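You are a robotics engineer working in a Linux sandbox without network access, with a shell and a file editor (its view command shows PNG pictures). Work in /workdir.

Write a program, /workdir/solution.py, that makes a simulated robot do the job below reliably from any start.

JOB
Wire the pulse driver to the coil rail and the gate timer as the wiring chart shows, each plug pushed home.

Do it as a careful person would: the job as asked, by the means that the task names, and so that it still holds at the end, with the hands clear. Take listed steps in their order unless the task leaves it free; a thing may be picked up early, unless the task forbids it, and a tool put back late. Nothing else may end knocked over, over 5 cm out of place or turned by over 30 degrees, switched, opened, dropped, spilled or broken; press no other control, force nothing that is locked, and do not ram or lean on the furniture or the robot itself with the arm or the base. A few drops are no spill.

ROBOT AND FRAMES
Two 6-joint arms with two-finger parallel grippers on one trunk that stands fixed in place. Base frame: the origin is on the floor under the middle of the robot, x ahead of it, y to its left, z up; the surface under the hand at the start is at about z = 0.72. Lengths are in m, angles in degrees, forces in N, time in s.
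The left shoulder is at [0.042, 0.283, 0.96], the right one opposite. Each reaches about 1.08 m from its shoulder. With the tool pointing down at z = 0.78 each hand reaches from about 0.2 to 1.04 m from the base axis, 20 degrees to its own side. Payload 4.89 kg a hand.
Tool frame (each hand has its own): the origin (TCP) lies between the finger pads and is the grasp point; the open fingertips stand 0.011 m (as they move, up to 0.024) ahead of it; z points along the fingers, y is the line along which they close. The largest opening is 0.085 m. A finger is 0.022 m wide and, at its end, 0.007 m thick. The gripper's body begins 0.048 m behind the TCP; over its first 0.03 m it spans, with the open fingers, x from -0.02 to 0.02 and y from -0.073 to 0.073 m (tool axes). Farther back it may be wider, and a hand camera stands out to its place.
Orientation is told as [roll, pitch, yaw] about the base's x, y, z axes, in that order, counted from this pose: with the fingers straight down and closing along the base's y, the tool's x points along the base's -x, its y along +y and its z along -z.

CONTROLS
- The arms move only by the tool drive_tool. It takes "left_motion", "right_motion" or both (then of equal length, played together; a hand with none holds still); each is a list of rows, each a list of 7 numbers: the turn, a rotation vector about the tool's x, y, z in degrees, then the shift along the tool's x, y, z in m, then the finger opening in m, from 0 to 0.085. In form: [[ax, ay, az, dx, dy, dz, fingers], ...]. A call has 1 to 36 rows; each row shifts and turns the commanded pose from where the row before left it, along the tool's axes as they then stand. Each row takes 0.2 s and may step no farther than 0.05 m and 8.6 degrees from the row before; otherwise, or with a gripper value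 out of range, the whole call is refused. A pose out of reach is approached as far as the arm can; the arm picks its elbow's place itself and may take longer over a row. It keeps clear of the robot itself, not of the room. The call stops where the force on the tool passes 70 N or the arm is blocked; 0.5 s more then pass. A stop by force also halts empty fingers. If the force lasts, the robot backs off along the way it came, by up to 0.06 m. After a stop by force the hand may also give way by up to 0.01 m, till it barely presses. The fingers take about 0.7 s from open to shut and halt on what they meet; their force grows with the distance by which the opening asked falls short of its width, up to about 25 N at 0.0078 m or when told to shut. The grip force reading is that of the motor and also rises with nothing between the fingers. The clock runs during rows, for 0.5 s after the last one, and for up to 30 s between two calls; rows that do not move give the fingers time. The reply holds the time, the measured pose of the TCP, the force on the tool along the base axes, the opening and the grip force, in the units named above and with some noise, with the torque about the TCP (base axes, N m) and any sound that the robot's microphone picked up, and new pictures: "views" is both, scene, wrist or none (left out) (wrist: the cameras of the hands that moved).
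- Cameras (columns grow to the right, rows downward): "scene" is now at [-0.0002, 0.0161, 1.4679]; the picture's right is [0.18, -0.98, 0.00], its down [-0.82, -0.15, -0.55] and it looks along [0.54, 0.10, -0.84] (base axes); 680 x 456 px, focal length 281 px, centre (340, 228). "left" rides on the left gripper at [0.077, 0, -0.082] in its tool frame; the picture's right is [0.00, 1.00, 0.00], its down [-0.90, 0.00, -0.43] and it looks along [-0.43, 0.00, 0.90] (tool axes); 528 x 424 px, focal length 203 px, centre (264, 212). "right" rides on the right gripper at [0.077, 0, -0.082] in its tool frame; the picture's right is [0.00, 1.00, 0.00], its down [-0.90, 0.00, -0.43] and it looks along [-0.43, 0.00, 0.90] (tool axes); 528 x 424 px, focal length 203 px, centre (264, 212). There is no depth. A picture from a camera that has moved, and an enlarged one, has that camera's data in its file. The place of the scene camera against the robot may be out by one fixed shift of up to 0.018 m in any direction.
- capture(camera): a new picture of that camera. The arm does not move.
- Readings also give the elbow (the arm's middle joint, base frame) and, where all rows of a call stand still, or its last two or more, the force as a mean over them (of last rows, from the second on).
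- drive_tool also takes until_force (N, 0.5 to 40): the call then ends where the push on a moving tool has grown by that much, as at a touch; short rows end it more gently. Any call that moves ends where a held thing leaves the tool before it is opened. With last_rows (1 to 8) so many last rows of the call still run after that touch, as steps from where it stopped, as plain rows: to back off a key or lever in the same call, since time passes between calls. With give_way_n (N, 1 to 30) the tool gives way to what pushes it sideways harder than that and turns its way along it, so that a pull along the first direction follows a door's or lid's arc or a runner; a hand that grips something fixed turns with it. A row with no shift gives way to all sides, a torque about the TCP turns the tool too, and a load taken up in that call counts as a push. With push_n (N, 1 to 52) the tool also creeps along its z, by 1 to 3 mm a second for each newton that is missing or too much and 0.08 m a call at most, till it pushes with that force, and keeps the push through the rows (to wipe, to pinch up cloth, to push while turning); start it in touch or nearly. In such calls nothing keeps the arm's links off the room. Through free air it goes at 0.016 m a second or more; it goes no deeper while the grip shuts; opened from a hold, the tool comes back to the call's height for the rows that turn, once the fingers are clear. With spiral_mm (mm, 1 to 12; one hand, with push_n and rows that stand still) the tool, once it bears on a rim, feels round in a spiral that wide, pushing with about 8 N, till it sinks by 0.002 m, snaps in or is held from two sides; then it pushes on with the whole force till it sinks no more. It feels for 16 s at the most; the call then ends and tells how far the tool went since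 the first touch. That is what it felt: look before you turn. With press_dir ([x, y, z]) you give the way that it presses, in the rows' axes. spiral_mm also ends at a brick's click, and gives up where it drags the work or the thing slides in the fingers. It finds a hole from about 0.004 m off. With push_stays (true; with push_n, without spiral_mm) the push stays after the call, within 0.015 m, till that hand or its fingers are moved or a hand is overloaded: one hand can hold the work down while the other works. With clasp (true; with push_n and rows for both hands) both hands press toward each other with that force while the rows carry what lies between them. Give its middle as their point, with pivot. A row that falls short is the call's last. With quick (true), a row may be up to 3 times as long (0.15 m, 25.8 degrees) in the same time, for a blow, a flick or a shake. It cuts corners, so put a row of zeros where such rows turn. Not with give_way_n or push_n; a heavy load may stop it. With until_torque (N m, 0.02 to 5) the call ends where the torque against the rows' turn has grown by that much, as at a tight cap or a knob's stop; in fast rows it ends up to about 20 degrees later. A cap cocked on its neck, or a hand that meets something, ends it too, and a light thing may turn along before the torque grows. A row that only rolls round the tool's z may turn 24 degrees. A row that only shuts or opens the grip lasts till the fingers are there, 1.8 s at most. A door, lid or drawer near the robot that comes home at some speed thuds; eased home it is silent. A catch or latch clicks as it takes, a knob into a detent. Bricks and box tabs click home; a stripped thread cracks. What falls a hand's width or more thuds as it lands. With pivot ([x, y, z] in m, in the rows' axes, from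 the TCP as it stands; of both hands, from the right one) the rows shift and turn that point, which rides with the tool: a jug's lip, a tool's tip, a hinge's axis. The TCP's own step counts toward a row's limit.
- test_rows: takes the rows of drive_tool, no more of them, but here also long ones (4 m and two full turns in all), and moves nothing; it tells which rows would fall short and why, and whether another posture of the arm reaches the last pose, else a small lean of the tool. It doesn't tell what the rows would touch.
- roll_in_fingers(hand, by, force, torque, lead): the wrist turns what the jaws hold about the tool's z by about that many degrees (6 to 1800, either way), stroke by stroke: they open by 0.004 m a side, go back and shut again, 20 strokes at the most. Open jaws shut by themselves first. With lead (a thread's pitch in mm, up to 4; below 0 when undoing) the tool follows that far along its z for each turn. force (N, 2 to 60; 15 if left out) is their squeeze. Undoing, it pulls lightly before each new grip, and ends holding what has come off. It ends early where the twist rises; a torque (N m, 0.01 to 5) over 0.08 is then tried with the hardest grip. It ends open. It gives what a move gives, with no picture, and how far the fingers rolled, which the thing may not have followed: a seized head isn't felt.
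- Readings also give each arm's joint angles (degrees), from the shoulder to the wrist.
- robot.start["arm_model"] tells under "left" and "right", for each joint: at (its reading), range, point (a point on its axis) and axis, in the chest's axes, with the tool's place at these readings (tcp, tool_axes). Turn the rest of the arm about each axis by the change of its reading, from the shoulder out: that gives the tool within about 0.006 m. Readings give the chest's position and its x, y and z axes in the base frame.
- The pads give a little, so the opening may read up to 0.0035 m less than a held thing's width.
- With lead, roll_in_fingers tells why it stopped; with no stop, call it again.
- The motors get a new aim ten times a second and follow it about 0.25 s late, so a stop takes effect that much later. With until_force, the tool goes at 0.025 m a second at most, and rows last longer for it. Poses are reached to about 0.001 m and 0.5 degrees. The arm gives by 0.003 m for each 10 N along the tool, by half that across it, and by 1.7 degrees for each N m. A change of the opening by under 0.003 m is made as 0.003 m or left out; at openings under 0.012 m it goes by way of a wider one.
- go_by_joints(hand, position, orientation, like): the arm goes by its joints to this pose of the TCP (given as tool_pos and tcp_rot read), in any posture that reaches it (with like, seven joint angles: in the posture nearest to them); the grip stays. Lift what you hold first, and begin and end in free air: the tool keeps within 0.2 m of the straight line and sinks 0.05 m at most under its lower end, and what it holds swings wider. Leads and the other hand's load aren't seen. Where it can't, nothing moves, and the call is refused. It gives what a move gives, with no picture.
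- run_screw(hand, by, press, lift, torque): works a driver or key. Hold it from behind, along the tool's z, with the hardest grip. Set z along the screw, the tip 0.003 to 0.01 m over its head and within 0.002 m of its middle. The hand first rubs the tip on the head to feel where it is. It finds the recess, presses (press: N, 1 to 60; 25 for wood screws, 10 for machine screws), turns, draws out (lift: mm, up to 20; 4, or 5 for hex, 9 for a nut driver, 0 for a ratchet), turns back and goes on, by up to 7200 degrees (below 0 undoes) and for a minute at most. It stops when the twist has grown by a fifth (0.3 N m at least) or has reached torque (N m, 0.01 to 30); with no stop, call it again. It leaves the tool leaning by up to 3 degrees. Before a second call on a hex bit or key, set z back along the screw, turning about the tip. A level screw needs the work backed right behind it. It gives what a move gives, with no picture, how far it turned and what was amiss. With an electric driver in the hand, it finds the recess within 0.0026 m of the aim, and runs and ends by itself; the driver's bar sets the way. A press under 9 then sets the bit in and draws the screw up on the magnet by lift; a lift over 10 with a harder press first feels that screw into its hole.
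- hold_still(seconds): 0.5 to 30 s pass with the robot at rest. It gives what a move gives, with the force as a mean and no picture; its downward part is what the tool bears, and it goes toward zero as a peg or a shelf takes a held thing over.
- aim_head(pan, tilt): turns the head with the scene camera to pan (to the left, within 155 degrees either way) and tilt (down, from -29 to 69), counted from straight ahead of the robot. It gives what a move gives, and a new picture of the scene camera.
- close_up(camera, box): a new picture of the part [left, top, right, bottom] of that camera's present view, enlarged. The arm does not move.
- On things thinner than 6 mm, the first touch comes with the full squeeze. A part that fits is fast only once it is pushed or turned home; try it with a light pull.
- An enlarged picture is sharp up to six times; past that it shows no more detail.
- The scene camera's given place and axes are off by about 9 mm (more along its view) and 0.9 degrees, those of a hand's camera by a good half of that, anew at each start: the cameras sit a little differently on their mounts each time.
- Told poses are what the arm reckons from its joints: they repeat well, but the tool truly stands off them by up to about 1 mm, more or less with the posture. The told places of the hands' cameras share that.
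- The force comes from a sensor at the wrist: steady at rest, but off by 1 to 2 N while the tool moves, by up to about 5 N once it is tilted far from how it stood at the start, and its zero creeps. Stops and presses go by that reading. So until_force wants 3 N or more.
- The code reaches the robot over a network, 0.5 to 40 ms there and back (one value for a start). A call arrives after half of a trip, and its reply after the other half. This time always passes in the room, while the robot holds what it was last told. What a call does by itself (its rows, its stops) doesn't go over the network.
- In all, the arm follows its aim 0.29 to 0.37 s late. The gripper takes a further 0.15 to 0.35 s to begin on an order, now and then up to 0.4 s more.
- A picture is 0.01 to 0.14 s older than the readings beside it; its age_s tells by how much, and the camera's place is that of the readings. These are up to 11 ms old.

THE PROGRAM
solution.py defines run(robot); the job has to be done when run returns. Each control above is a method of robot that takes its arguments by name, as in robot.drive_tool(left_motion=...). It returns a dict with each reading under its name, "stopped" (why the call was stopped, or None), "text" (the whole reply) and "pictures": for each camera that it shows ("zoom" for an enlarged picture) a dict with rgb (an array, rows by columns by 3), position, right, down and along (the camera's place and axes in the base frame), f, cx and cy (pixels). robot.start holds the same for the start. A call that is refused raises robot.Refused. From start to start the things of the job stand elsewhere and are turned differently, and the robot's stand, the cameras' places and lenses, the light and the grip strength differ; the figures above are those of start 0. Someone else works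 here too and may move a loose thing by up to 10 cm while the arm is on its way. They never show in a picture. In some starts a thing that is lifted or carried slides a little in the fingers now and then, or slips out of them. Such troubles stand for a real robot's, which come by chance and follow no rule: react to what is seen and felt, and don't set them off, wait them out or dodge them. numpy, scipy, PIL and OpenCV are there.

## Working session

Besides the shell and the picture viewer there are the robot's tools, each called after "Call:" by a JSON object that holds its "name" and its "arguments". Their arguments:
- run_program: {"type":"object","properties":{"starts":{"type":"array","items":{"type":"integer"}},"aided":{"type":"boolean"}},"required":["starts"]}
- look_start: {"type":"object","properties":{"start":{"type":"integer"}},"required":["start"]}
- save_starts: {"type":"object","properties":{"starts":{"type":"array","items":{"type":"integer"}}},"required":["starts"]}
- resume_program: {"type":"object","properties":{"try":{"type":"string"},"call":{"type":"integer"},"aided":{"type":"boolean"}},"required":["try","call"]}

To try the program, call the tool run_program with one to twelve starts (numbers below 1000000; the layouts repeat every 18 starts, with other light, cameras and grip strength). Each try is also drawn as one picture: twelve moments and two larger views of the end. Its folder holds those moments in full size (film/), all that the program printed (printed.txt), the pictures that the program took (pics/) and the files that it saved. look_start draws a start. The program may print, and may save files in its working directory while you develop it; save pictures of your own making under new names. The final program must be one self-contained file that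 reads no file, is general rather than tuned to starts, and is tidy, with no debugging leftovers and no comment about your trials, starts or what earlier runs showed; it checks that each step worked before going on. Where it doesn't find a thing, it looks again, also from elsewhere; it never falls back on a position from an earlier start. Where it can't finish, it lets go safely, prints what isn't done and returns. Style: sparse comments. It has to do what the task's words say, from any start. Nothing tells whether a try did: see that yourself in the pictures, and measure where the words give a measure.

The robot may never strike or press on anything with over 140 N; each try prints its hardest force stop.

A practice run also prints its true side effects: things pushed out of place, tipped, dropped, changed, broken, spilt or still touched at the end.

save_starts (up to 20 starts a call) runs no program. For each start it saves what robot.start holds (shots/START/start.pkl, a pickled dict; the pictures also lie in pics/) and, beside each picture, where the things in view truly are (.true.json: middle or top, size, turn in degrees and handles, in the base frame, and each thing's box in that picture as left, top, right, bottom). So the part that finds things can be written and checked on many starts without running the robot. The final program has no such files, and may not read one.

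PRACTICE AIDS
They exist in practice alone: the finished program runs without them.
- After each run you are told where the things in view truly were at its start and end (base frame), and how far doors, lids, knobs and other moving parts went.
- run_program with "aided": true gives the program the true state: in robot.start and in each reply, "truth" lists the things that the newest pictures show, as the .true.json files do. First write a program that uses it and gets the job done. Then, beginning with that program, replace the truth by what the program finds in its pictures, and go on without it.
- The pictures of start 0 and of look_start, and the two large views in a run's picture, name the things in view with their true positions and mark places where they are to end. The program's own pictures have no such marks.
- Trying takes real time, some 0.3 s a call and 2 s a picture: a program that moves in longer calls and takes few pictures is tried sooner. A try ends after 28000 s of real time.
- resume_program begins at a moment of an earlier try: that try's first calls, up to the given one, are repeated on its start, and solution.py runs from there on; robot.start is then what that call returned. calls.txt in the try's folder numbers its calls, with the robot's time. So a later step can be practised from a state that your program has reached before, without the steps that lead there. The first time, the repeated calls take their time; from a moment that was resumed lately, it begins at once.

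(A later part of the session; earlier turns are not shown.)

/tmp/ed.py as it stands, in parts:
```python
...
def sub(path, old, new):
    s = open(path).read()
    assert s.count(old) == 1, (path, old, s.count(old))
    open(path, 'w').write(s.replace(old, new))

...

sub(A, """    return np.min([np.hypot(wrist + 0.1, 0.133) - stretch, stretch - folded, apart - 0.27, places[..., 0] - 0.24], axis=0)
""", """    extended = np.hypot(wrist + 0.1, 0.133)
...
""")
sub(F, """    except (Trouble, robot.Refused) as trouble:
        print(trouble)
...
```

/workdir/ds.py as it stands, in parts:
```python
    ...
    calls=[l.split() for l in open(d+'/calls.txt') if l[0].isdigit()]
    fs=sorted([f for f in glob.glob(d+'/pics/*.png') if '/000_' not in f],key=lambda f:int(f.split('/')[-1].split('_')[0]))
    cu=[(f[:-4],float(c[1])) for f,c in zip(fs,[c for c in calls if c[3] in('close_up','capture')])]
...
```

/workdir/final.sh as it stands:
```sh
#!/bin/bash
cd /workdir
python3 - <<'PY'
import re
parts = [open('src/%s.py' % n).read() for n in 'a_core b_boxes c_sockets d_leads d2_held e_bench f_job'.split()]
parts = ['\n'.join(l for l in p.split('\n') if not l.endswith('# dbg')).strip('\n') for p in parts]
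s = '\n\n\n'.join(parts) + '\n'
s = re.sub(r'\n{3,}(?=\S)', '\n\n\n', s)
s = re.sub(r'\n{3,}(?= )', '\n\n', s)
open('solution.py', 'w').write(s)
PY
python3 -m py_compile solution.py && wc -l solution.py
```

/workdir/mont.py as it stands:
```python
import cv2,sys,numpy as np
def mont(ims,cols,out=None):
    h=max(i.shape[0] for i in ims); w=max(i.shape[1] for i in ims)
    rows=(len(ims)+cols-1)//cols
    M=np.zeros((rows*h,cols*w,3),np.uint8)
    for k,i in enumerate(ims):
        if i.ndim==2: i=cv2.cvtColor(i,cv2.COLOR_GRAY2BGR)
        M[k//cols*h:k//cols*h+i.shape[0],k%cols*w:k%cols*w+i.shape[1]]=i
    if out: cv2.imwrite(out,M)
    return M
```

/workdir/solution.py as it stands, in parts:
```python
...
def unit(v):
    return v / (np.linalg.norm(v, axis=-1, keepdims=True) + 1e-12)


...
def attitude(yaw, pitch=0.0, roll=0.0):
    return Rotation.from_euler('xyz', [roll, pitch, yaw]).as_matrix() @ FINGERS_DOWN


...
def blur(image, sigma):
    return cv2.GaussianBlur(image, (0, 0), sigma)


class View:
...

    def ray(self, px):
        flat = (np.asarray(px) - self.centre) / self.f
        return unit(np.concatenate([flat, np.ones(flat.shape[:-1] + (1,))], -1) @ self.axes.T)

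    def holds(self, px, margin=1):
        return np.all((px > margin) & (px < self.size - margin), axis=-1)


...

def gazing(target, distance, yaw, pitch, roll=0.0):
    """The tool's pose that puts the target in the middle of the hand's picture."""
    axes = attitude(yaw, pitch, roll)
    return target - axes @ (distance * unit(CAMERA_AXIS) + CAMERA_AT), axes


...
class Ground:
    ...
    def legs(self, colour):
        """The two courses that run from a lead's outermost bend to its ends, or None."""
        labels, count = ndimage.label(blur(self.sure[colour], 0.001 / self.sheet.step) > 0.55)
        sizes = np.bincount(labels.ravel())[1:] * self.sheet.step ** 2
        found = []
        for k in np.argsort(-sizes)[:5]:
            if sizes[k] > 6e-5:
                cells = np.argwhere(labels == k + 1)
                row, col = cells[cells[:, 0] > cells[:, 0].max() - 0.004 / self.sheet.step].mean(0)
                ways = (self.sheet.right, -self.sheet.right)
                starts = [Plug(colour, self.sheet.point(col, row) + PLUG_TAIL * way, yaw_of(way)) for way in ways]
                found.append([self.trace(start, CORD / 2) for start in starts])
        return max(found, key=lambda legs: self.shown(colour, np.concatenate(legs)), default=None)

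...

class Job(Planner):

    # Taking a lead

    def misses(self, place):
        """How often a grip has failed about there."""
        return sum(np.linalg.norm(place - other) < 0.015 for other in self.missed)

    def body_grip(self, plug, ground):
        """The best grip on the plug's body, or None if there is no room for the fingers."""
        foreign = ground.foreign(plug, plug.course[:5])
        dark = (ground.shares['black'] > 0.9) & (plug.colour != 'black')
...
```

```bash
cd /workdir; cat > /tmp/ed2.py <<'EOF'
exec(open('/tmp/ed.py').read().split('sub(A, """    return np.min')[0])
sub(A, """    def ray(self, px):
        flat = (np.asarray(px) - self.centre) / self.f
        return unit(np.concatenate([flat, np.ones(flat.shape[:-1] + (1,))], -1) @ self.axes.T)

""", "")
sub(A, """    def holds(self, px, margin=1):
        return np.all((px > margin) & (px < self.size - margin), axis=-1)
""", """    def holds(self, px):
        return np.all((px > 1) & (px < self.size - 1), axis=-1)
""")
sub(A, "def gazing(target, distance, yaw, pitch, roll=0.0):", "def gazing(target, distance, yaw, pitch):")
sub(A, """    axes = attitude(yaw, pitch, roll)
    return target - axes""", """    axes = attitude(yaw, pitch)
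    return target - axes""")
sub(D, "        labels, count = ndimage.label(blur(self.sure", "        labels, _ = ndimage.label(blur(self.sure")
sub(F, "    except (Trouble, robot.Refused) as trouble:", "    except (Trouble, ValueError, robot.Refused) as trouble:")
sub(F, """class Job(Planner):

""", """class Job(Planner):
    \"\"\"Takes the leads, lays them out of each other's way and plugs them in.\"\"\"

""")
EOF
python3 /tmp/ed2.py; ./final.sh; python3 /tmp/lint.py; grep -n 'dbg\|log(\|note(\|open(' solution.py; grep -n '\.holds(\|gazing(' solution.py; rm -rf src_v8; cp -r src src_v8; cp solution.py final_v8.py; sed -n 1,60p solution.py; tail -50 solution.py
```

```text
1642 solution.py
unused globals ['run']
unused attrs []
undefined self attrs set()
355:    image = np.log(blur(rgb, 0.0005 / step) + 12)
759:    image, pose = np.log(view.rgb + 12), expected
936:            plain = seen & (np.abs(np.log((rgb + 2) / (table + 2))).max(-1) < 0.25)
178:        return sample(view.rgb, px), view.holds(px)
270:def gazing(target, distance, yaw, pitch):
837:            poses = [gazing(part.mean(0) + 0.01 * UP, distance, yaw + np.radians(turn), np.radians(pitch))
870:            self.go(*gazing(target, back, self.yaw, np.radians(pitch)), OPEN, strict=False)
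"""Wires the pulse driver to the coil rail and the gate timer as the wiring chart shows."""
import itertools

import cv2
import numpy as np
from scipy import ndimage
from scipy.optimize import least_squares
from scipy.spatial import cKDTree
from scipy.spatial.transform import Rotation
from scipy.stats import siegelslopes

HANDS = ('left', 'right')
UP = np.array([0.0, 0.0, 1.0])
FINGERS_DOWN = np.diag([-1.0, 1.0, -1.0])
CAMERA_AT = np.array([0.077, 0.0, -0.082])
CAMERA_AXIS = np.array([-0.43, 0.0, 0.903])
ARM_BASE = {'left': np.array([0.06, 0.42]), 'right': np.array([0.06, -0.42])}
SIDE = {'left': 1, 'right': -1}
ARM_LENGTH = 0.77
OPEN = 0.085
GAP = 0.024
FINGER_REACH = 0.023
WIDEST_TURN = np.radians(105)

TABLE = 0.72
SOCKET_Z = TABLE + 0.0337
PLUG_Z = TABLE + 0.006
BOX_Z = TABLE + 0.055
CARRY = TABLE + 0.1
HOVER = TABLE + 0.15
HIGH = TABLE + 0.19
HANGING = TABLE + 0.45
NUT_ACROSS = 0.0132
PLUG_HALF = 0.014
PLUG_TAIL = 0.026
GRIPPED_AT = np.array([-0.005, 0.0, 0.018])
CORD = 0.33
LINK = 0.006
SPLAY = 0.9
# A hanging lead settles in one of these shapes (along its chord, backward) when it is laid out.
LAID_SHAPES = np.array([
    [(-19, -15), (75, 62), (125, 113), (150, 120), (175, 80), (200, 45), (240, 18), (300, -8)],
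    [(-19, -15), (70, 52), (120, 95), (150, 100), (175, 75), (195, 20), (225, -35), (265, -90)]]) / 1000
HUES = {'red': 2, 'orange': 25, 'yellow': 50, 'green': 140, 'blue': 219}
COLOURS = (*HUES, 'black')
NAMES = [f'{group} {n}' for group in ('COIL', 'OUT', 'IN', 'GATE') for n in (1, 2, 3)]
# How far the coil rail, the driver and the timer stand to the left of the timer.
BOX_SIDES = (0.438, 0.216, 0.0)
# Per socket: its box, and how far it sits to the left of that box's middle.
SOCKET_BOX = np.array([0] * 3 + [1] * 6 + [2] * 3)
SOCKET_SIDE = np.array([36, 0, -36, 98, 62, 26, -26, -62, -98, 36, 0, -36]) / 1000
SOCKET_VIEWS = ((0, -20, 0.25), (32, -12, 0.24), (-32, -22, 0.23), (16, -26, 0.22), (-16, -12, 0.25))


class Trouble(Exception):
    """A step that did not work."""


def unit(v):
    return v / (np.linalg.norm(v, axis=-1, keepdims=True) + 1e-12)
        if not self.held[self.hand].pluggable:
            self.lay_down()
        elif not self.attempt(self.plug_in):
            if self.held[self.hand]:
                self.lay_down()
            raise Trouble(f'the {lead.colour} lead is not plugged in')

    def next_step(self):
        """What to do next, with which lead."""
        begun = sorted(self.with_loose_ends(1), key=self.setbacks.get)
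        if begun:
            return self.finish_lead, self.leads[begun[0]]
        if not self.with_loose_ends(2):
            raise Trouble('no loose lead was found')
        self.choose_target()
        if not self.waiting and self.handy(self.leads[self.target]):
            return self.wire_lead, self.leads[self.target]
        return self.move_lead, *self.ways_to_move(self.waiting or {self.target})

    def one_round(self, troubles):
        self.take_stock((0, 0.1, -0.1)[troubles // 2 % 3])
        action, lead, *rest = self.next_step()
        if not self.attempt(action, lead, *rest):
            self.setbacks[lead.colour] += 1
            self.awkward.add(lead.colour)
            self.free_hands()
            raise Trouble(f'the {lead.colour} lead needs another go')

    def wire(self):
        troubles = 0
        for _ in range(45):
            troubles = 0 if self.attempt(self.one_round, troubles) else troubles + 1
            if (troubles and self.seated) or len(self.seated) == 12:
                if self.attempt(self.check_sockets) and len(self.seated) == 12:
                    return


def run(robot):
    job = Job(robot)
    try:
        job.survey()
        job.read_chart()
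        job.wire()
    except (Trouble, ValueError, robot.Refused) as trouble:
        print(f'Stopped: {trouble}.')
    if job.hand:
        job.free_hands()
        job.park(job.hand)
    missing = [name for k, name in enumerate(NAMES) if k not in job.seated]
    print('Not plugged in: ' + ', '.join(missing) if missing else 'All twelve plugs are home.')
```

Call:
{"name": "run_program", "arguments": {"starts": [1008,1009,1010,1011,1012,1013,1014,1015,1016,1017,1018,1019]}}

```text
start 1008: the program ran to its end; ended at 725 s after 298 calls; force stops 0; side effects: none; picture: runs/024_start1008/film.png
truly, at the start (base frame, m): red lead middle [0.47, 0.03, 0.723]; red plug middle [0.574, 0.051, 0.726], turned -90.0 degrees; red plug middle [0.574, 0.009, 0.726], turned -90.0 degrees; yellow lead middle [0.428, 0.255, 0.723]; yellow plug middle [0.529, 0.289, 0.726], turned -83.0 degrees; yellow plug middle [0.534, 0.248, 0.726], turned -83.0 degrees; blue lead middle [0.462, -0.124, 0.723]; blue plug middle [0.569, -0.12, 0.726], turned -99.0 degrees; blue plug middle [0.562, -0.161, 0.726], turned -99.0 degrees; green lead middle [0.48, -0.197, 0.723]; green plug middle [0.587, -0.217, 0.726], turned -112.0 degrees; green plug middle [0.571, -0.255, 0.726], turned -112.0 degrees; orange lead middle [0.477, 0.117, 0.723]; orange plug middle [0.575, 0.162, 0.726], turned -76.0 degrees; orange plug middle [0.585, 0.122, 0.726], turned -76.0 degrees; black lead middle [0.442, -0.032, 0.723]
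truly, at the end (base frame, m): red lead middle [0.525, 0.168, 0.74]; red plug middle [0.621, 0.248, 0.754], turned -90.0 degrees; red plug middle [0.621, 0.088, 0.754], turned -90.0 degrees; yellow lead middle [0.525, 0.131, 0.738]; yellow plug middle [0.621, 0.212, 0.754], turned -90.0 degrees; yellow plug middle [0.621, 0.052, 0.754], turned -90.0 degrees; blue lead middle [0.524, 0.098, 0.737]; blue plug middle [0.621, 0.176, 0.754], turned -90.0 degrees; blue plug middle [0.621, 0.016, 0.753], turned -91.0 degrees; green lead middle [0.524, -0.113, 0.737]; green plug middle [0.623, -0.036, 0.754], turned -90.0 degrees; green plug middle [0.623, -0.189, 0.754], turned -90.0 degrees; orange lead middle [0.525, -0.15, 0.736]; orange plug middle [0.623, -0.072, 0.754], turned -90.0 degrees; orange plug middle [0.623, -0.225, 0.754], turned -90.0 degrees; black lead middle [0.524, -0.186, 0.736]
Setback: the black lead cannot be reached.
Setback: the black lead needs another go.
All twelve plugs are home.

start 1009: the program ran to its end; ended at 792 s after 314 calls; force stops 0; side effects: none; picture: runs/024_start1009/film.png
truly, at the start (base frame, m): red lead middle [0.479, 0.008, 0.723]; red plug middle [0.583, 0.032, 0.726], turned -88.0 degrees; red plug middle [0.584, -0.01, 0.726], turned -88.0 degrees; yellow lead middle [0.477, 0.13, 0.723]; yellow plug middle [0.55, 0.201, 0.726], turned -64.0 degrees; yellow plug middle [0.581, 0.167, 0.726], turned -58.0 degrees; blue lead middle [0.469, -0.188, 0.723]; blue plug middle [0.575, -0.201, 0.726], turned -108.0 degrees; blue plug middle [0.562, -0.241, 0.726], turned -108.0 degrees; green lead middle [0.469, -0.306, 0.723]; green plug middle [0.577, -0.296, 0.726], turned -96.0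 degrees; green plug middle [0.573, -0.338, 0.726], turned -96.0 degrees; orange lead middle [0.43, 0.096, 0.725]; orange plug middle [0.539, 0.108, 0.726], turned -92.0 degrees; orange plug middle [0.534, 0.072, 0.726], turned -92.0 degrees; black lead middle [0.429, -0.116, 0.723]
truly, at the end (base frame, m): red lead middle [0.526, 0.118, 0.737]; red plug middle [0.621, 0.198, 0.754], turned -90.0 degrees; red plug middle [0.621, 0.038, 0.754], turned -90.0 degrees; yellow lead middle [0.525, 0.083, 0.738]; yellow plug middle [0.621, 0.162, 0.753], turned -90.0 degrees; yellow plug middle [0.621, 0.002, 0.753], turned -90.0 degrees; blue lead middle [0.525, 0.048, 0.736]; blue plug middle [0.621, 0.126, 0.754], turned -90.0 degrees; blue plug middle [0.621, -0.034, 0.754], turned -90.0 degrees; green lead middle [0.525, -0.163, 0.736]; green plug middle [0.623, -0.086, 0.754], turned -90.0 degrees; green plug middle [0.623, -0.239, 0.754], turned -90.0 degrees; orange lead middle [0.524, -0.2, 0.737]; orange plug middle [0.623, -0.122, 0.754], turned -90.0 degrees; orange plug middle [0.623, -0.275, 0.754], turned -90.0 degrees; black lead middle [0.524, -0.237, 0.74]
All twelve plugs are home.

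start 1010: the program ran to its end; ended at 598 s after 252 calls; force stops 0; side effects: none; picture: runs/024_start1010/film.png
truly, at the start (base frame, m): red lead middle [0.334, 0.022, 0.723]; red plug middle [0.409, 0.098, 0.726], turned -56.0 degrees; red plug middle [0.432, 0.063, 0.726], turned -56.0 degrees; yellow lead middle [0.363, 0.292, 0.723]; yellow plug middle [0.458, 0.339, 0.726], turned -76.0 degrees; yellow plug middle [0.469, 0.298, 0.726], turned -76.0 degrees; blue lead middle [0.339, -0.144, 0.723]; blue plug middle [0.432, -0.092, 0.726], turned -72.0 degrees; blue plug middle [0.445, -0.132, 0.726], turned -72.0 degrees; green lead middle [0.274, -0.232, 0.723]; green plug middle [0.363, -0.169, 0.726], turned -66.0 degrees; green plug middle [0.38, -0.208, 0.726], turned -66.0 degrees; orange lead middle [0.314, 0.141, 0.723]; orange plug middle [0.402, 0.204, 0.726], turned -66.0 degrees; orange plug middle [0.419, 0.166, 0.726], turned -66.0 degrees; black lead middle [0.327, -0.059, 0.723]
truly, at the end (base frame, m): red lead middle [0.425, 0.219, 0.739]; red plug middle [0.521, 0.298, 0.754], turned -90.0 degrees; red plug middle [0.521, 0.138, 0.754], turned -90.0 degrees; yellow lead middle [0.425, 0.183, 0.738]; yellow plug middle [0.521, 0.262, 0.754], turned -90.0 degrees; yellow plug middle [0.521, 0.102, 0.754], turned -90.0 degrees; blue lead middle [0.424, 0.148, 0.739]; blue plug middle [0.521, 0.226, 0.754], turned -90.0 degrees; blue plug middle [0.521, 0.066, 0.754], turned -90.0 degrees; green lead middle [0.424, -0.063, 0.738]; green plug middle [0.523, 0.014, 0.754], turned -90.0 degrees; green plug middle [0.523, -0.139, 0.754], turned -90.0 degrees; orange lead middle [0.426, -0.099, 0.735];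 orange plug middle [0.523, -0.022, 0.754], turned -90.0 degrees; orange plug middle [0.523, -0.175, 0.754], turned -90.0 degrees; black lead middle [0.424, -0.135, 0.738]
All twelve plugs are home.

start 1011: the program ran to its end; ended at 616 s after 255 calls; force stops 0; side effects: none; picture: runs/024_start1011/film.png
truly, at the start (base frame, m): red lead middle [0.464, -0.037, 0.723]; red plug middle [0.567, -0.009, 0.726], turned -86.0 degrees; red plug middle [0.57, -0.051, 0.726], turned -86.0 degrees; yellow lead middle [0.442, 0.193, 0.723]; yellow plug middle [0.548, 0.2, 0.726], turned -98.0 degrees; yellow plug middle [0.542, 0.158, 0.726], turned -98.0 degrees; blue lead middle [0.399, -0.136, 0.723]; blue plug middle [0.503, -0.16, 0.726], turned -114.0 degrees; blue plug middle [0.486, -0.198, 0.726], turned -114.0 degrees; green lead middle [0.399, -0.297, 0.723]; green plug middle [0.508, -0.303, 0.726], turned -104.0 degrees; green plug middle [0.497, -0.343, 0.726], turned -104.0 degrees; orange lead middle [0.435, 0.041, 0.723]; orange plug middle [0.516, 0.113, 0.726], turned -60.0 degrees; orange plug middle [0.537, 0.077, 0.726], turned -60.0 degrees; black lead middle [0.477, -0.182, 0.726]
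truly, at the end (base frame, m): red lead middle [0.526, 0.12, 0.735]; red plug middle [0.621, 0.198, 0.754], turned -90.0 degrees; red plug middle [0.621, 0.038, 0.753], turned -91.0 degrees; yellow lead middle [0.525, 0.084, 0.737]; yellow plug middle [0.621, 0.162, 0.753], turned -90.0 degrees; yellow plug middle [0.621, 0.002, 0.754], turned -90.0 degrees; blue lead middle [0.524, 0.048, 0.739]; blue plug middle [0.621, 0.126, 0.754], turned -90.0 degrees; blue plug middle [0.621, -0.034, 0.754], turned -90.0 degrees; green lead middle [0.524, -0.163, 0.738]; green plug middle [0.623, -0.086, 0.754], turned -90.0 degrees; green plug middle [0.623, -0.239, 0.754], turned -90.0 degrees; orange lead middle [0.526, -0.2, 0.735]; orange plug middle [0.623, -0.122, 0.754], turned -90.0 degrees; orange plug middle [0.623, -0.275, 0.754], turned -90.0 degrees; black lead middle [0.523, -0.234, 0.74]
All twelve plugs are home.

start 1012: the program ran to its end; ended at 558 s after 242 calls; force stops 0; side effects: none; picture: runs/024_start1012/film.png
truly, at the start (base frame, m): red lead middle [0.425, -0.097, 0.723]; red plug middle [0.531, -0.085, 0.726], turned -95.0 degrees; red plug middle [0.527, -0.127, 0.726], turned -95.0 degrees; yellow lead middle [0.347, 0.055, 0.723]; yellow plug middle [0.43, 0.121, 0.726], turned -63.0 degrees; yellow plug middle [0.449, 0.083, 0.726], turned -63.0 degrees; blue lead middle [0.366, -0.287, 0.723]; blue plug middle [0.472, -0.303, 0.726], turned -110.0 degrees; blue plug middle [0.458, -0.342, 0.726], turned -110.0 degrees; green lead middle [0.328, -0.422, 0.723]; green plug middle [0.434, -0.399, 0.726], turned -89.0 degrees; green plug middle [0.435, -0.441, 0.726], turned -89.0 degrees; orange lead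 middle [0.416, -0.016, 0.723]; orange plug middle [0.515, 0.028, 0.726], turned -77.0 degrees; orange plug middle [0.524, -0.013, 0.726], turned -77.0 degrees; black lead middle [0.429, -0.221, 0.723]
truly, at the end (base frame, m): red lead middle [0.475, 0.019, 0.737]; red plug middle [0.571, 0.098, 0.754], turned -90.0 degrees; red plug middle [0.571, -0.062, 0.754], turned -90.0 degrees; yellow lead middle [0.475, -0.017, 0.738]; yellow plug middle [0.571, 0.062, 0.754], turned -90.0 degrees; yellow plug middle [0.571, -0.098, 0.754], turned -90.0 degrees; blue lead middle [0.474, -0.052, 0.738]; blue plug middle [0.571, 0.026, 0.754], turned -90.0 degrees; blue plug middle [0.571, -0.134, 0.754], turned -90.0 degrees; green lead middle [0.474, -0.263, 0.737]; green plug middle [0.573, -0.186, 0.754], turned -90.0 degrees; green plug middle [0.573, -0.339, 0.754], turned -90.0 degrees; orange lead middle [0.475, -0.3, 0.737]; orange plug middle [0.573, -0.222, 0.754], turned -90.0 degrees; orange plug middle [0.573, -0.375, 0.754], turned -90.0 degrees; black lead middle [0.474, -0.336, 0.738]
All twelve plugs are home.

start 1013: the program ran to its end; ended at 683 s after 277 calls; force stops 0; side effects: none; picture: runs/024_start1013/film.png
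truly, at the start (base frame, m): red lead middle [0.425, -0.054, 0.724]; red plug middle [0.532, -0.041, 0.726], turned -90.0 degrees; red plug middle [0.526, -0.075, 0.726], turned -89.0 degrees; yellow lead middle [0.432, 0.137, 0.723]; yellow plug middle [0.538, 0.143, 0.726], turned -98.0 degrees; yellow plug middle [0.533, 0.102, 0.726], turned -98.0 degrees; blue lead middle [0.461, -0.199, 0.725]; blue plug middle [0.555, -0.239, 0.726], turned -125.0 degrees; blue plug middle [0.54, -0.277, 0.726], turned -126.0 degrees; green lead middle [0.408, -0.393, 0.723]; green plug middle [0.496, -0.329, 0.726], turned -65.0 degrees; green plug middle [0.514, -0.367, 0.726], turned -65.0 degrees; orange lead middle [0.389, -0.008, 0.724]; orange plug middle [0.486, 0.045, 0.726], turned -71.0 degrees; orange plug middle [0.493, 0.01, 0.726], turned -69.0 degrees; black lead middle [0.421, -0.127, 0.725]
truly, at the end (base frame, m): red lead middle [0.525, 0.069, 0.739]; red plug middle [0.621, 0.148, 0.754], turned -89.0 degrees; red plug middle [0.621, -0.012, 0.754], turned -90.0 degrees; yellow lead middle [0.525, 0.033, 0.737]; yellow plug middle [0.621, 0.112, 0.754], turned -90.0 degrees; yellow plug middle [0.621, -0.048, 0.754], turned -90.0 degrees; blue lead middle [0.525, -0.002, 0.738]; blue plug middle [0.621, 0.076, 0.754], turned -90.0 degrees; blue plug middle [0.621, -0.084, 0.754], turned -90.0 degrees; green lead middle [0.525, -0.213, 0.736]; green plug middle [0.623, -0.136, 0.754], turned -90.0 degrees; green plug middle [0.623, -0.289, 0.754], turned -90.0 degrees; orange lead middle [0.526, -0.249, 0.734]; orange plug middle [0.623, -0.172, 0.754], turned -90.0 degrees; orange plug middle [0.623, -0.325, 0.754], turned -90.0 degrees; black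 lead middle [0.524, -0.287, 0.739]
All twelve plugs are home.

start 1014: the program ran to its end; ended at 843 s after 341 calls; force stops 0; side effects: none; picture: runs/024_start1014/film.png
truly, at the start (base frame, m): red lead middle [0.419, 0.119, 0.723]; red plug middle [0.525, 0.127, 0.726], turned -97.0 degrees; red plug middle [0.52, 0.086, 0.726], turned -97.0 degrees; yellow lead middle [0.459, 0.331, 0.723]; yellow plug middle [0.562, 0.354, 0.726], turned -89.0 degrees; yellow plug middle [0.563, 0.312, 0.726], turned -89.0 degrees; blue lead middle [0.43, -0.053, 0.723]; blue plug middle [0.532, -0.087, 0.726], turned -120.0 degrees; blue plug middle [0.511, -0.123, 0.726], turned -120.0 degrees; green lead middle [0.402, -0.243, 0.723]; green plug middle [0.501, -0.198, 0.726], turned -77.0 degrees; green plug middle [0.511, -0.239, 0.726], turned -77.0 degrees; orange lead middle [0.467, 0.255, 0.723]; orange plug middle [0.575, 0.269, 0.726], turned -94.0 degrees; orange plug middle [0.572, 0.227, 0.726], turned -94.0 degrees; black lead middle [0.424, 0.047, 0.723]
truly, at the end (base frame, m): red lead middle [0.526, 0.22, 0.736]; red plug middle [0.621, 0.298, 0.754], turned -90.0 degrees; red plug middle [0.62, 0.138, 0.753], turned -90.0 degrees; yellow lead middle [0.525, 0.183, 0.736]; yellow plug middle [0.621, 0.262, 0.754], turned -90.0 degrees; yellow plug middle [0.621, 0.102, 0.753], turned -90.0 degrees; blue lead middle [0.525, 0.147, 0.735]; blue plug middle [0.621, 0.226, 0.754], turned -90.0 degrees; blue plug middle [0.621, 0.066, 0.754], turned -90.0 degrees; green lead middle [0.524, -0.064, 0.736]; green plug middle [0.623, 0.014, 0.754], turned -90.0 degrees; green plug middle [0.623, -0.139, 0.754], turned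 -90.0 degrees; orange lead middle [0.524, -0.1, 0.738]; orange plug middle [0.623, -0.022, 0.754], turned -90.0 degrees; orange plug middle [0.623, -0.175, 0.754], turned -90.0 degrees; black lead middle [0.524, -0.133, 0.739]
Setback: something is in the way of the black plug.
Setback: the black lead needs another go.
All twelve plugs are home.

start 1015: the program ran to its end; ended at 1307 s after 537 calls; force stops 0; side effects: none; picture: runs/024_start1015/film.png
truly, at the start (base frame, m): red lead middle [0.284, -0.085, 0.723]; red plug middle [0.391, -0.083, 0.726], turned -101.0 degrees; red plug middle [0.383, -0.125, 0.726], turned -101.0 degrees; yellow lead middle [0.296, 0.049, 0.723]; yellow plug middle [0.366, 0.129, 0.726], turned -53.0 degrees; yellow plug middle [0.391, 0.096, 0.726], turned -52.0 degrees; blue lead middle [0.299, -0.36, 0.724]; blue plug middle [0.371, -0.283, 0.726], turned -51.0 degrees; blue plug middle [0.395, -0.315, 0.726], turned -54.0 degrees; green lead middle [0.261, -0.34, 0.724]; green plug middle [0.362, -0.377, 0.726], turned -123.0 degrees; green plug middle [0.341, -0.416, 0.726], turned -120.0 degrees; orange lead middle [0.247, -0.021, 0.725]; orange plug middle [0.35, 0.007, 0.726], turned -83.0 degrees; orange plug middle [0.355, -0.032, 0.726], turned -88.0 degrees; black lead middle [0.304, -0.188, 0.723]
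truly, at the end (base frame, m): red lead middle [0.375, 0.019, 0.737]; red plug middle [0.471, 0.098, 0.754], turned -90.0 degrees; red plug middle [0.471, -0.062, 0.754], turned -90.0 degrees; yellow lead middle [0.375, -0.017, 0.737]; yellow plug middle [0.471, 0.062, 0.754], turned -90.0 degrees; yellow plug middle [0.471, -0.098, 0.754], turned -90.0 degrees; blue lead middle [0.375, -0.052, 0.737]; blue plug middle [0.471, -0.134, 0.754], turned 90.0 degrees; blue plug middle [0.471, 0.026, 0.754], turned 90.0 degrees; green lead middle [0.376, -0.264, 0.734]; green plug middle [0.473, -0.186, 0.754], turned -90.0 degrees; green plug middle [0.473, -0.339, 0.754], turned -90.0 degrees; orange lead middle [0.375, -0.301, 0.736]; orange plug middle [0.473, -0.222, 0.754], turned -90.0 degrees; orange plug middle [0.473, -0.375, 0.754], turned -90.0 degrees; black lead middle [0.375, -0.335, 0.738]
Setback: something is in the way of the blue plug.
Setback: the blue lead needs another go.
Setback: something is in the way of the blue plug.
Setback: the blue lead needs another go.
Setback: something is in the way of the blue plug.
Setback: the blue lead needs another go.
Setback: the blue plug was not gripped.
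Setback: the blue lead needs another go.
Setback: something is in the way of the black plug.
Setback: the black lead needs another go.
Setback: something is in the way of the black plug.
Setback: the black lead needs another go.
Setback: something is in the way of the black plug.
Setback: the black lead needs another go.
All twelve plugs are home.

start 1016: the program ran to its end; ended at 594 s after 249 calls; force stops 0; side effects: none; picture: runs/024_start1016/film.png
truly, at the start (base frame, m): red lead middle [0.366, -0.053, 0.724]; red plug middle [0.472, -0.061, 0.726], turned -104.0 degrees; red plug middle [0.462, -0.101, 0.726], turned -105.0 degrees; yellow lead middle [0.333, 0.197, 0.723]; yellow plug middle [0.44, 0.195, 0.726], turned -103.0 degrees; yellow plug middle [0.431, 0.154, 0.726], turned -103.0 degrees; blue lead middle [0.299, -0.251, 0.723]; blue plug middle [0.405, -0.242, 0.726], turned -96.0 degrees; blue plug middle [0.401, -0.283, 0.726], turned -96.0 degrees; green lead middle [0.32, -0.367, 0.723]; green plug middle [0.421, -0.326, 0.726], turned -79.0 degrees; green plug middle [0.429, -0.367, 0.726], turned -79.0 degrees; orange lead middle [0.337, 0.005, 0.725]; orange plug middle [0.446, 0.033, 0.726], turned -85.0 degrees; orange plug middle [0.44, -0.001, 0.726], turned -80.0 degrees; black lead middle [0.365, -0.186, 0.723]
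truly, at the end (base frame, m): red lead middle [0.426, 0.069, 0.736]; red plug middle [0.521, 0.148, 0.753], turned -89.0 degrees; red plug middle [0.521, -0.012, 0.754], turned -90.0 degrees; yellow lead middle [0.425, 0.033, 0.737]; yellow plug middle [0.521, 0.112, 0.753], turned -90.0 degrees; yellow plug middle [0.521, -0.048, 0.754], turned -90.0 degrees; blue lead middle [0.424, -0.002, 0.738]; blue plug middle [0.521, 0.076, 0.753], turned -90.0 degrees; blue plug middle [0.521, -0.084, 0.754], turned -90.0 degrees; green lead middle [0.424, -0.213, 0.737]; green plug middle [0.523, -0.136, 0.754], turned -90.0 degrees; green plug middle [0.523, -0.289, 0.754], turned -90.0 degrees; orange lead middle [0.424, -0.249, 0.737]; orange plug middle [0.523, -0.172, 0.754], turned -89.0 degrees; orange plug middle [0.523, -0.325, 0.754], turned -90.0 degrees; black lead middle [0.423, -0.285, 0.74]
All twelve plugs are home.

start 1017: the program ran to its end; ended at 599 s after 252 calls; force stops 0; side effects: none; picture: runs/024_start1017/film.png
truly, at the start (base frame, m): red lead middle [0.434, -0.082, 0.723]; red plug middle [0.54, -0.08, 0.726], turned -100.0 degrees; red plug middle [0.533, -0.122, 0.726], turned -100.0 degrees; yellow lead middle [0.44, 0.114, 0.723]; yellow plug middle [0.54, 0.148, 0.726], turned -83.0 degrees; yellow plug middle [0.546, 0.107, 0.726], turned -83.0 degrees; blue lead middle [0.378, -0.281, 0.723]; blue plug middle [0.482, -0.258, 0.726], turned -89.0 degrees; blue plug middle [0.483, -0.3, 0.726], turned -89.0 degrees; green lead middle [0.457, -0.428, 0.723]; green plug middle [0.556, -0.383, 0.726], turned -77.0 degrees; green plug middle [0.566, -0.424, 0.726], turned -77.0 degrees; orange lead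 middle [0.397, 0.001, 0.723]; orange plug middle [0.506, 0.003, 0.726], turned -101.0 degrees; orange plug middle [0.498, -0.038, 0.726], turned -100.0 degrees; black lead middle [0.479, -0.205, 0.723]
truly, at the end (base frame, m): red lead middle [0.526, 0.02, 0.736]; red plug middle [0.621, 0.098, 0.754], turned -90.0 degrees; red plug middle [0.621, -0.062, 0.754], turned -90.0 degrees; yellow lead middle [0.525, -0.017, 0.737]; yellow plug middle [0.621, 0.062, 0.754], turned -90.0 degrees; yellow plug middle [0.621, -0.098, 0.754], turned -90.0 degrees; blue lead middle [0.524, -0.052, 0.739]; blue plug middle [0.621, 0.026, 0.754], turned -90.0 degrees; blue plug middle [0.621, -0.134, 0.754], turned -90.0 degrees; green lead middle [0.524, -0.263, 0.738]; green plug middle [0.623, -0.186, 0.754], turned -90.0 degrees; green plug middle [0.623, -0.339, 0.754], turned -90.0 degrees; orange lead middle [0.525, -0.299, 0.738]; orange plug middle [0.623, -0.222, 0.754], turned -90.0 degrees; orange plug middle [0.623, -0.375, 0.754], turned -90.0 degrees; black lead middle [0.524, -0.336, 0.738]
All twelve plugs are home.

start 1018: the program ran to its end; ended at 584 s after 252 calls; force stops 0; side effects: none; picture: runs/024_start1018/film.png
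truly, at the start (base frame, m): red lead middle [0.428, -0.048, 0.723]; red plug middle [0.529, -0.016, 0.726], turned -83.0 degrees; red plug middle [0.534, -0.058, 0.726], turned -83.0 degrees; yellow lead middle [0.335, 0.113, 0.723]; yellow plug middle [0.402, 0.196, 0.726], turned -51.0 degrees; yellow plug middle [0.428, 0.164, 0.726], turned -51.0 degrees; blue lead middle [0.321, -0.197, 0.724]; blue plug middle [0.42, -0.156, 0.726], turned -79.0 degrees; blue plug middle [0.428, -0.199, 0.726], turned -79.0 degrees; green lead middle [0.411, -0.25, 0.723]; green plug middle [0.514, -0.285, 0.726], turned -120.0 degrees; green plug middle [0.494, -0.322, 0.726], turned -120.0 degrees; orange lead middle [0.358, 0.076, 0.726]; orange plug middle [0.471, 0.069, 0.726], turned -99.0 degrees; orange plug middle [0.45, 0.026, 0.726], turned -104.0 degrees; black lead middle [0.407, -0.107, 0.723]
truly, at the end (base frame, m): red lead middle [0.475, 0.119, 0.736]; red plug middle [0.57, 0.198, 0.753], turned -89.0 degrees; red plug middle [0.571, 0.038, 0.754], turned -90.0 degrees; yellow lead middle [0.475, 0.082, 0.738]; yellow plug middle [0.571, 0.162, 0.754], turned -90.0 degrees; yellow plug middle [0.571, 0.002, 0.754], turned -90.0 degrees; blue lead middle [0.474, 0.047, 0.739]; blue plug middle [0.571, 0.126, 0.754], turned -90.0 degrees; blue plug middle [0.571, -0.034, 0.754], turned -90.0 degrees; green lead middle [0.474, -0.168, 0.745]; green plug middle [0.573, -0.239, 0.754], turned 90.0 degrees; green plug middle [0.573, -0.086, 0.754], turned 90.0 degrees; orange lead middle [0.475, -0.201, 0.736]; orange plug middle [0.573, -0.122, 0.754], turned -90.0 degrees; orange plug middle [0.573, -0.275, 0.754], turned -90.0 degrees; black lead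 middle [0.474, -0.235, 0.738]
All twelve plugs are home.

start 1019: the program ran to its end; ended at 828 s after 317 calls; force stops 0; side effects: none; picture: runs/024_start1019/film.png
truly, at the start (base frame, m): red lead middle [0.478, 0.01, 0.723]; red plug middle [0.557, 0.081, 0.726], turned -59.0 degrees; red plug middle [0.578, 0.045, 0.726], turned -60.0 degrees; yellow lead middle [0.47, 0.229, 0.723]; yellow plug middle [0.567, 0.274, 0.726], turned -77.0 degrees; yellow plug middle [0.577, 0.233, 0.726], turned -77.0 degrees; blue lead middle [0.481, -0.188, 0.723]; blue plug middle [0.579, -0.144, 0.726], turned -77.0 degrees; blue plug middle [0.588, -0.185, 0.726], turned -77.0 degrees; green lead middle [0.368, -0.249, 0.723]; green plug middle [0.473, -0.221, 0.726], turned -86.0 degrees; green plug middle [0.475, -0.263, 0.726], turned -86.0 degrees; orange lead middle [0.357, 0.073, 0.722]; orange plug middle [0.464, 0.088, 0.726], turned -93.0 degrees; orange plug middle [0.462, 0.046, 0.726], turned -93.0 degrees; black lead middle [0.447, -0.045, 0.727]
truly, at the end (base frame, m): red lead middle [0.525, 0.167, 0.738]; red plug middle [0.621, 0.248, 0.753], turned -90.0 degrees; red plug middle [0.621, 0.088, 0.754], turned -90.0 degrees; yellow lead middle [0.525, 0.133, 0.737]; yellow plug middle [0.621, 0.212, 0.754], turned -90.0 degrees; yellow plug middle [0.621, 0.052, 0.754], turned -90.0 degrees; blue lead middle [0.524, 0.097, 0.738]; blue plug middle [0.621, 0.176, 0.754], turned -89.0 degrees; blue plug middle [0.621, 0.016, 0.754], turned -90.0 degrees; green lead middle [0.524, -0.112, 0.736]; green plug middle [0.623, -0.036, 0.754], turned -89.0 degrees; green plug middle [0.623, -0.189, 0.754], turned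 -90.0 degrees; orange lead middle [0.524, -0.151, 0.738]; orange plug middle [0.623, -0.072, 0.753], turned -89.0 degrees; orange plug middle [0.623, -0.225, 0.754], turned -90.0 degrees; black lead middle [0.524, -0.185, 0.738]
All twelve plugs are home.
```

```bash
cd /workdir; cat > fin.py <<'EOF'
import sys,glob,cv2,numpy as np
from mont import mont
ims=[]
for d in sorted(glob.glob('runs/'+sys.argv[1]),key=lambda d:int(d.split('start')[-1])):
    fs=sorted([f for f in glob.glob(d+'/pics/*.png') if not f.split('/')[-1].startswith('000')],key=lambda f:int(f.split('/')[-1].split('_')[0]))
    for f in fs[-4:][::-1]:
        im=cv2.imread(f); h,w=im.shape[:2]
        im=cv2.resize(im[int(.25*h):int(.85*h)],(460,int(460*.6*h/w)),interpolation=cv2.INTER_AREA)
        cv2.putText(im,d.split('start')[-1],(3,14),0,0.5,(0,255,255),1); ims.append(im)
n=len(ims)
mont(ims[:24],4,'v/a.png')
if n>24: mont(ims[24:],4,'v/b.png')
EOF
python3 fin.py '024_*'
```

```text
(no output)
```

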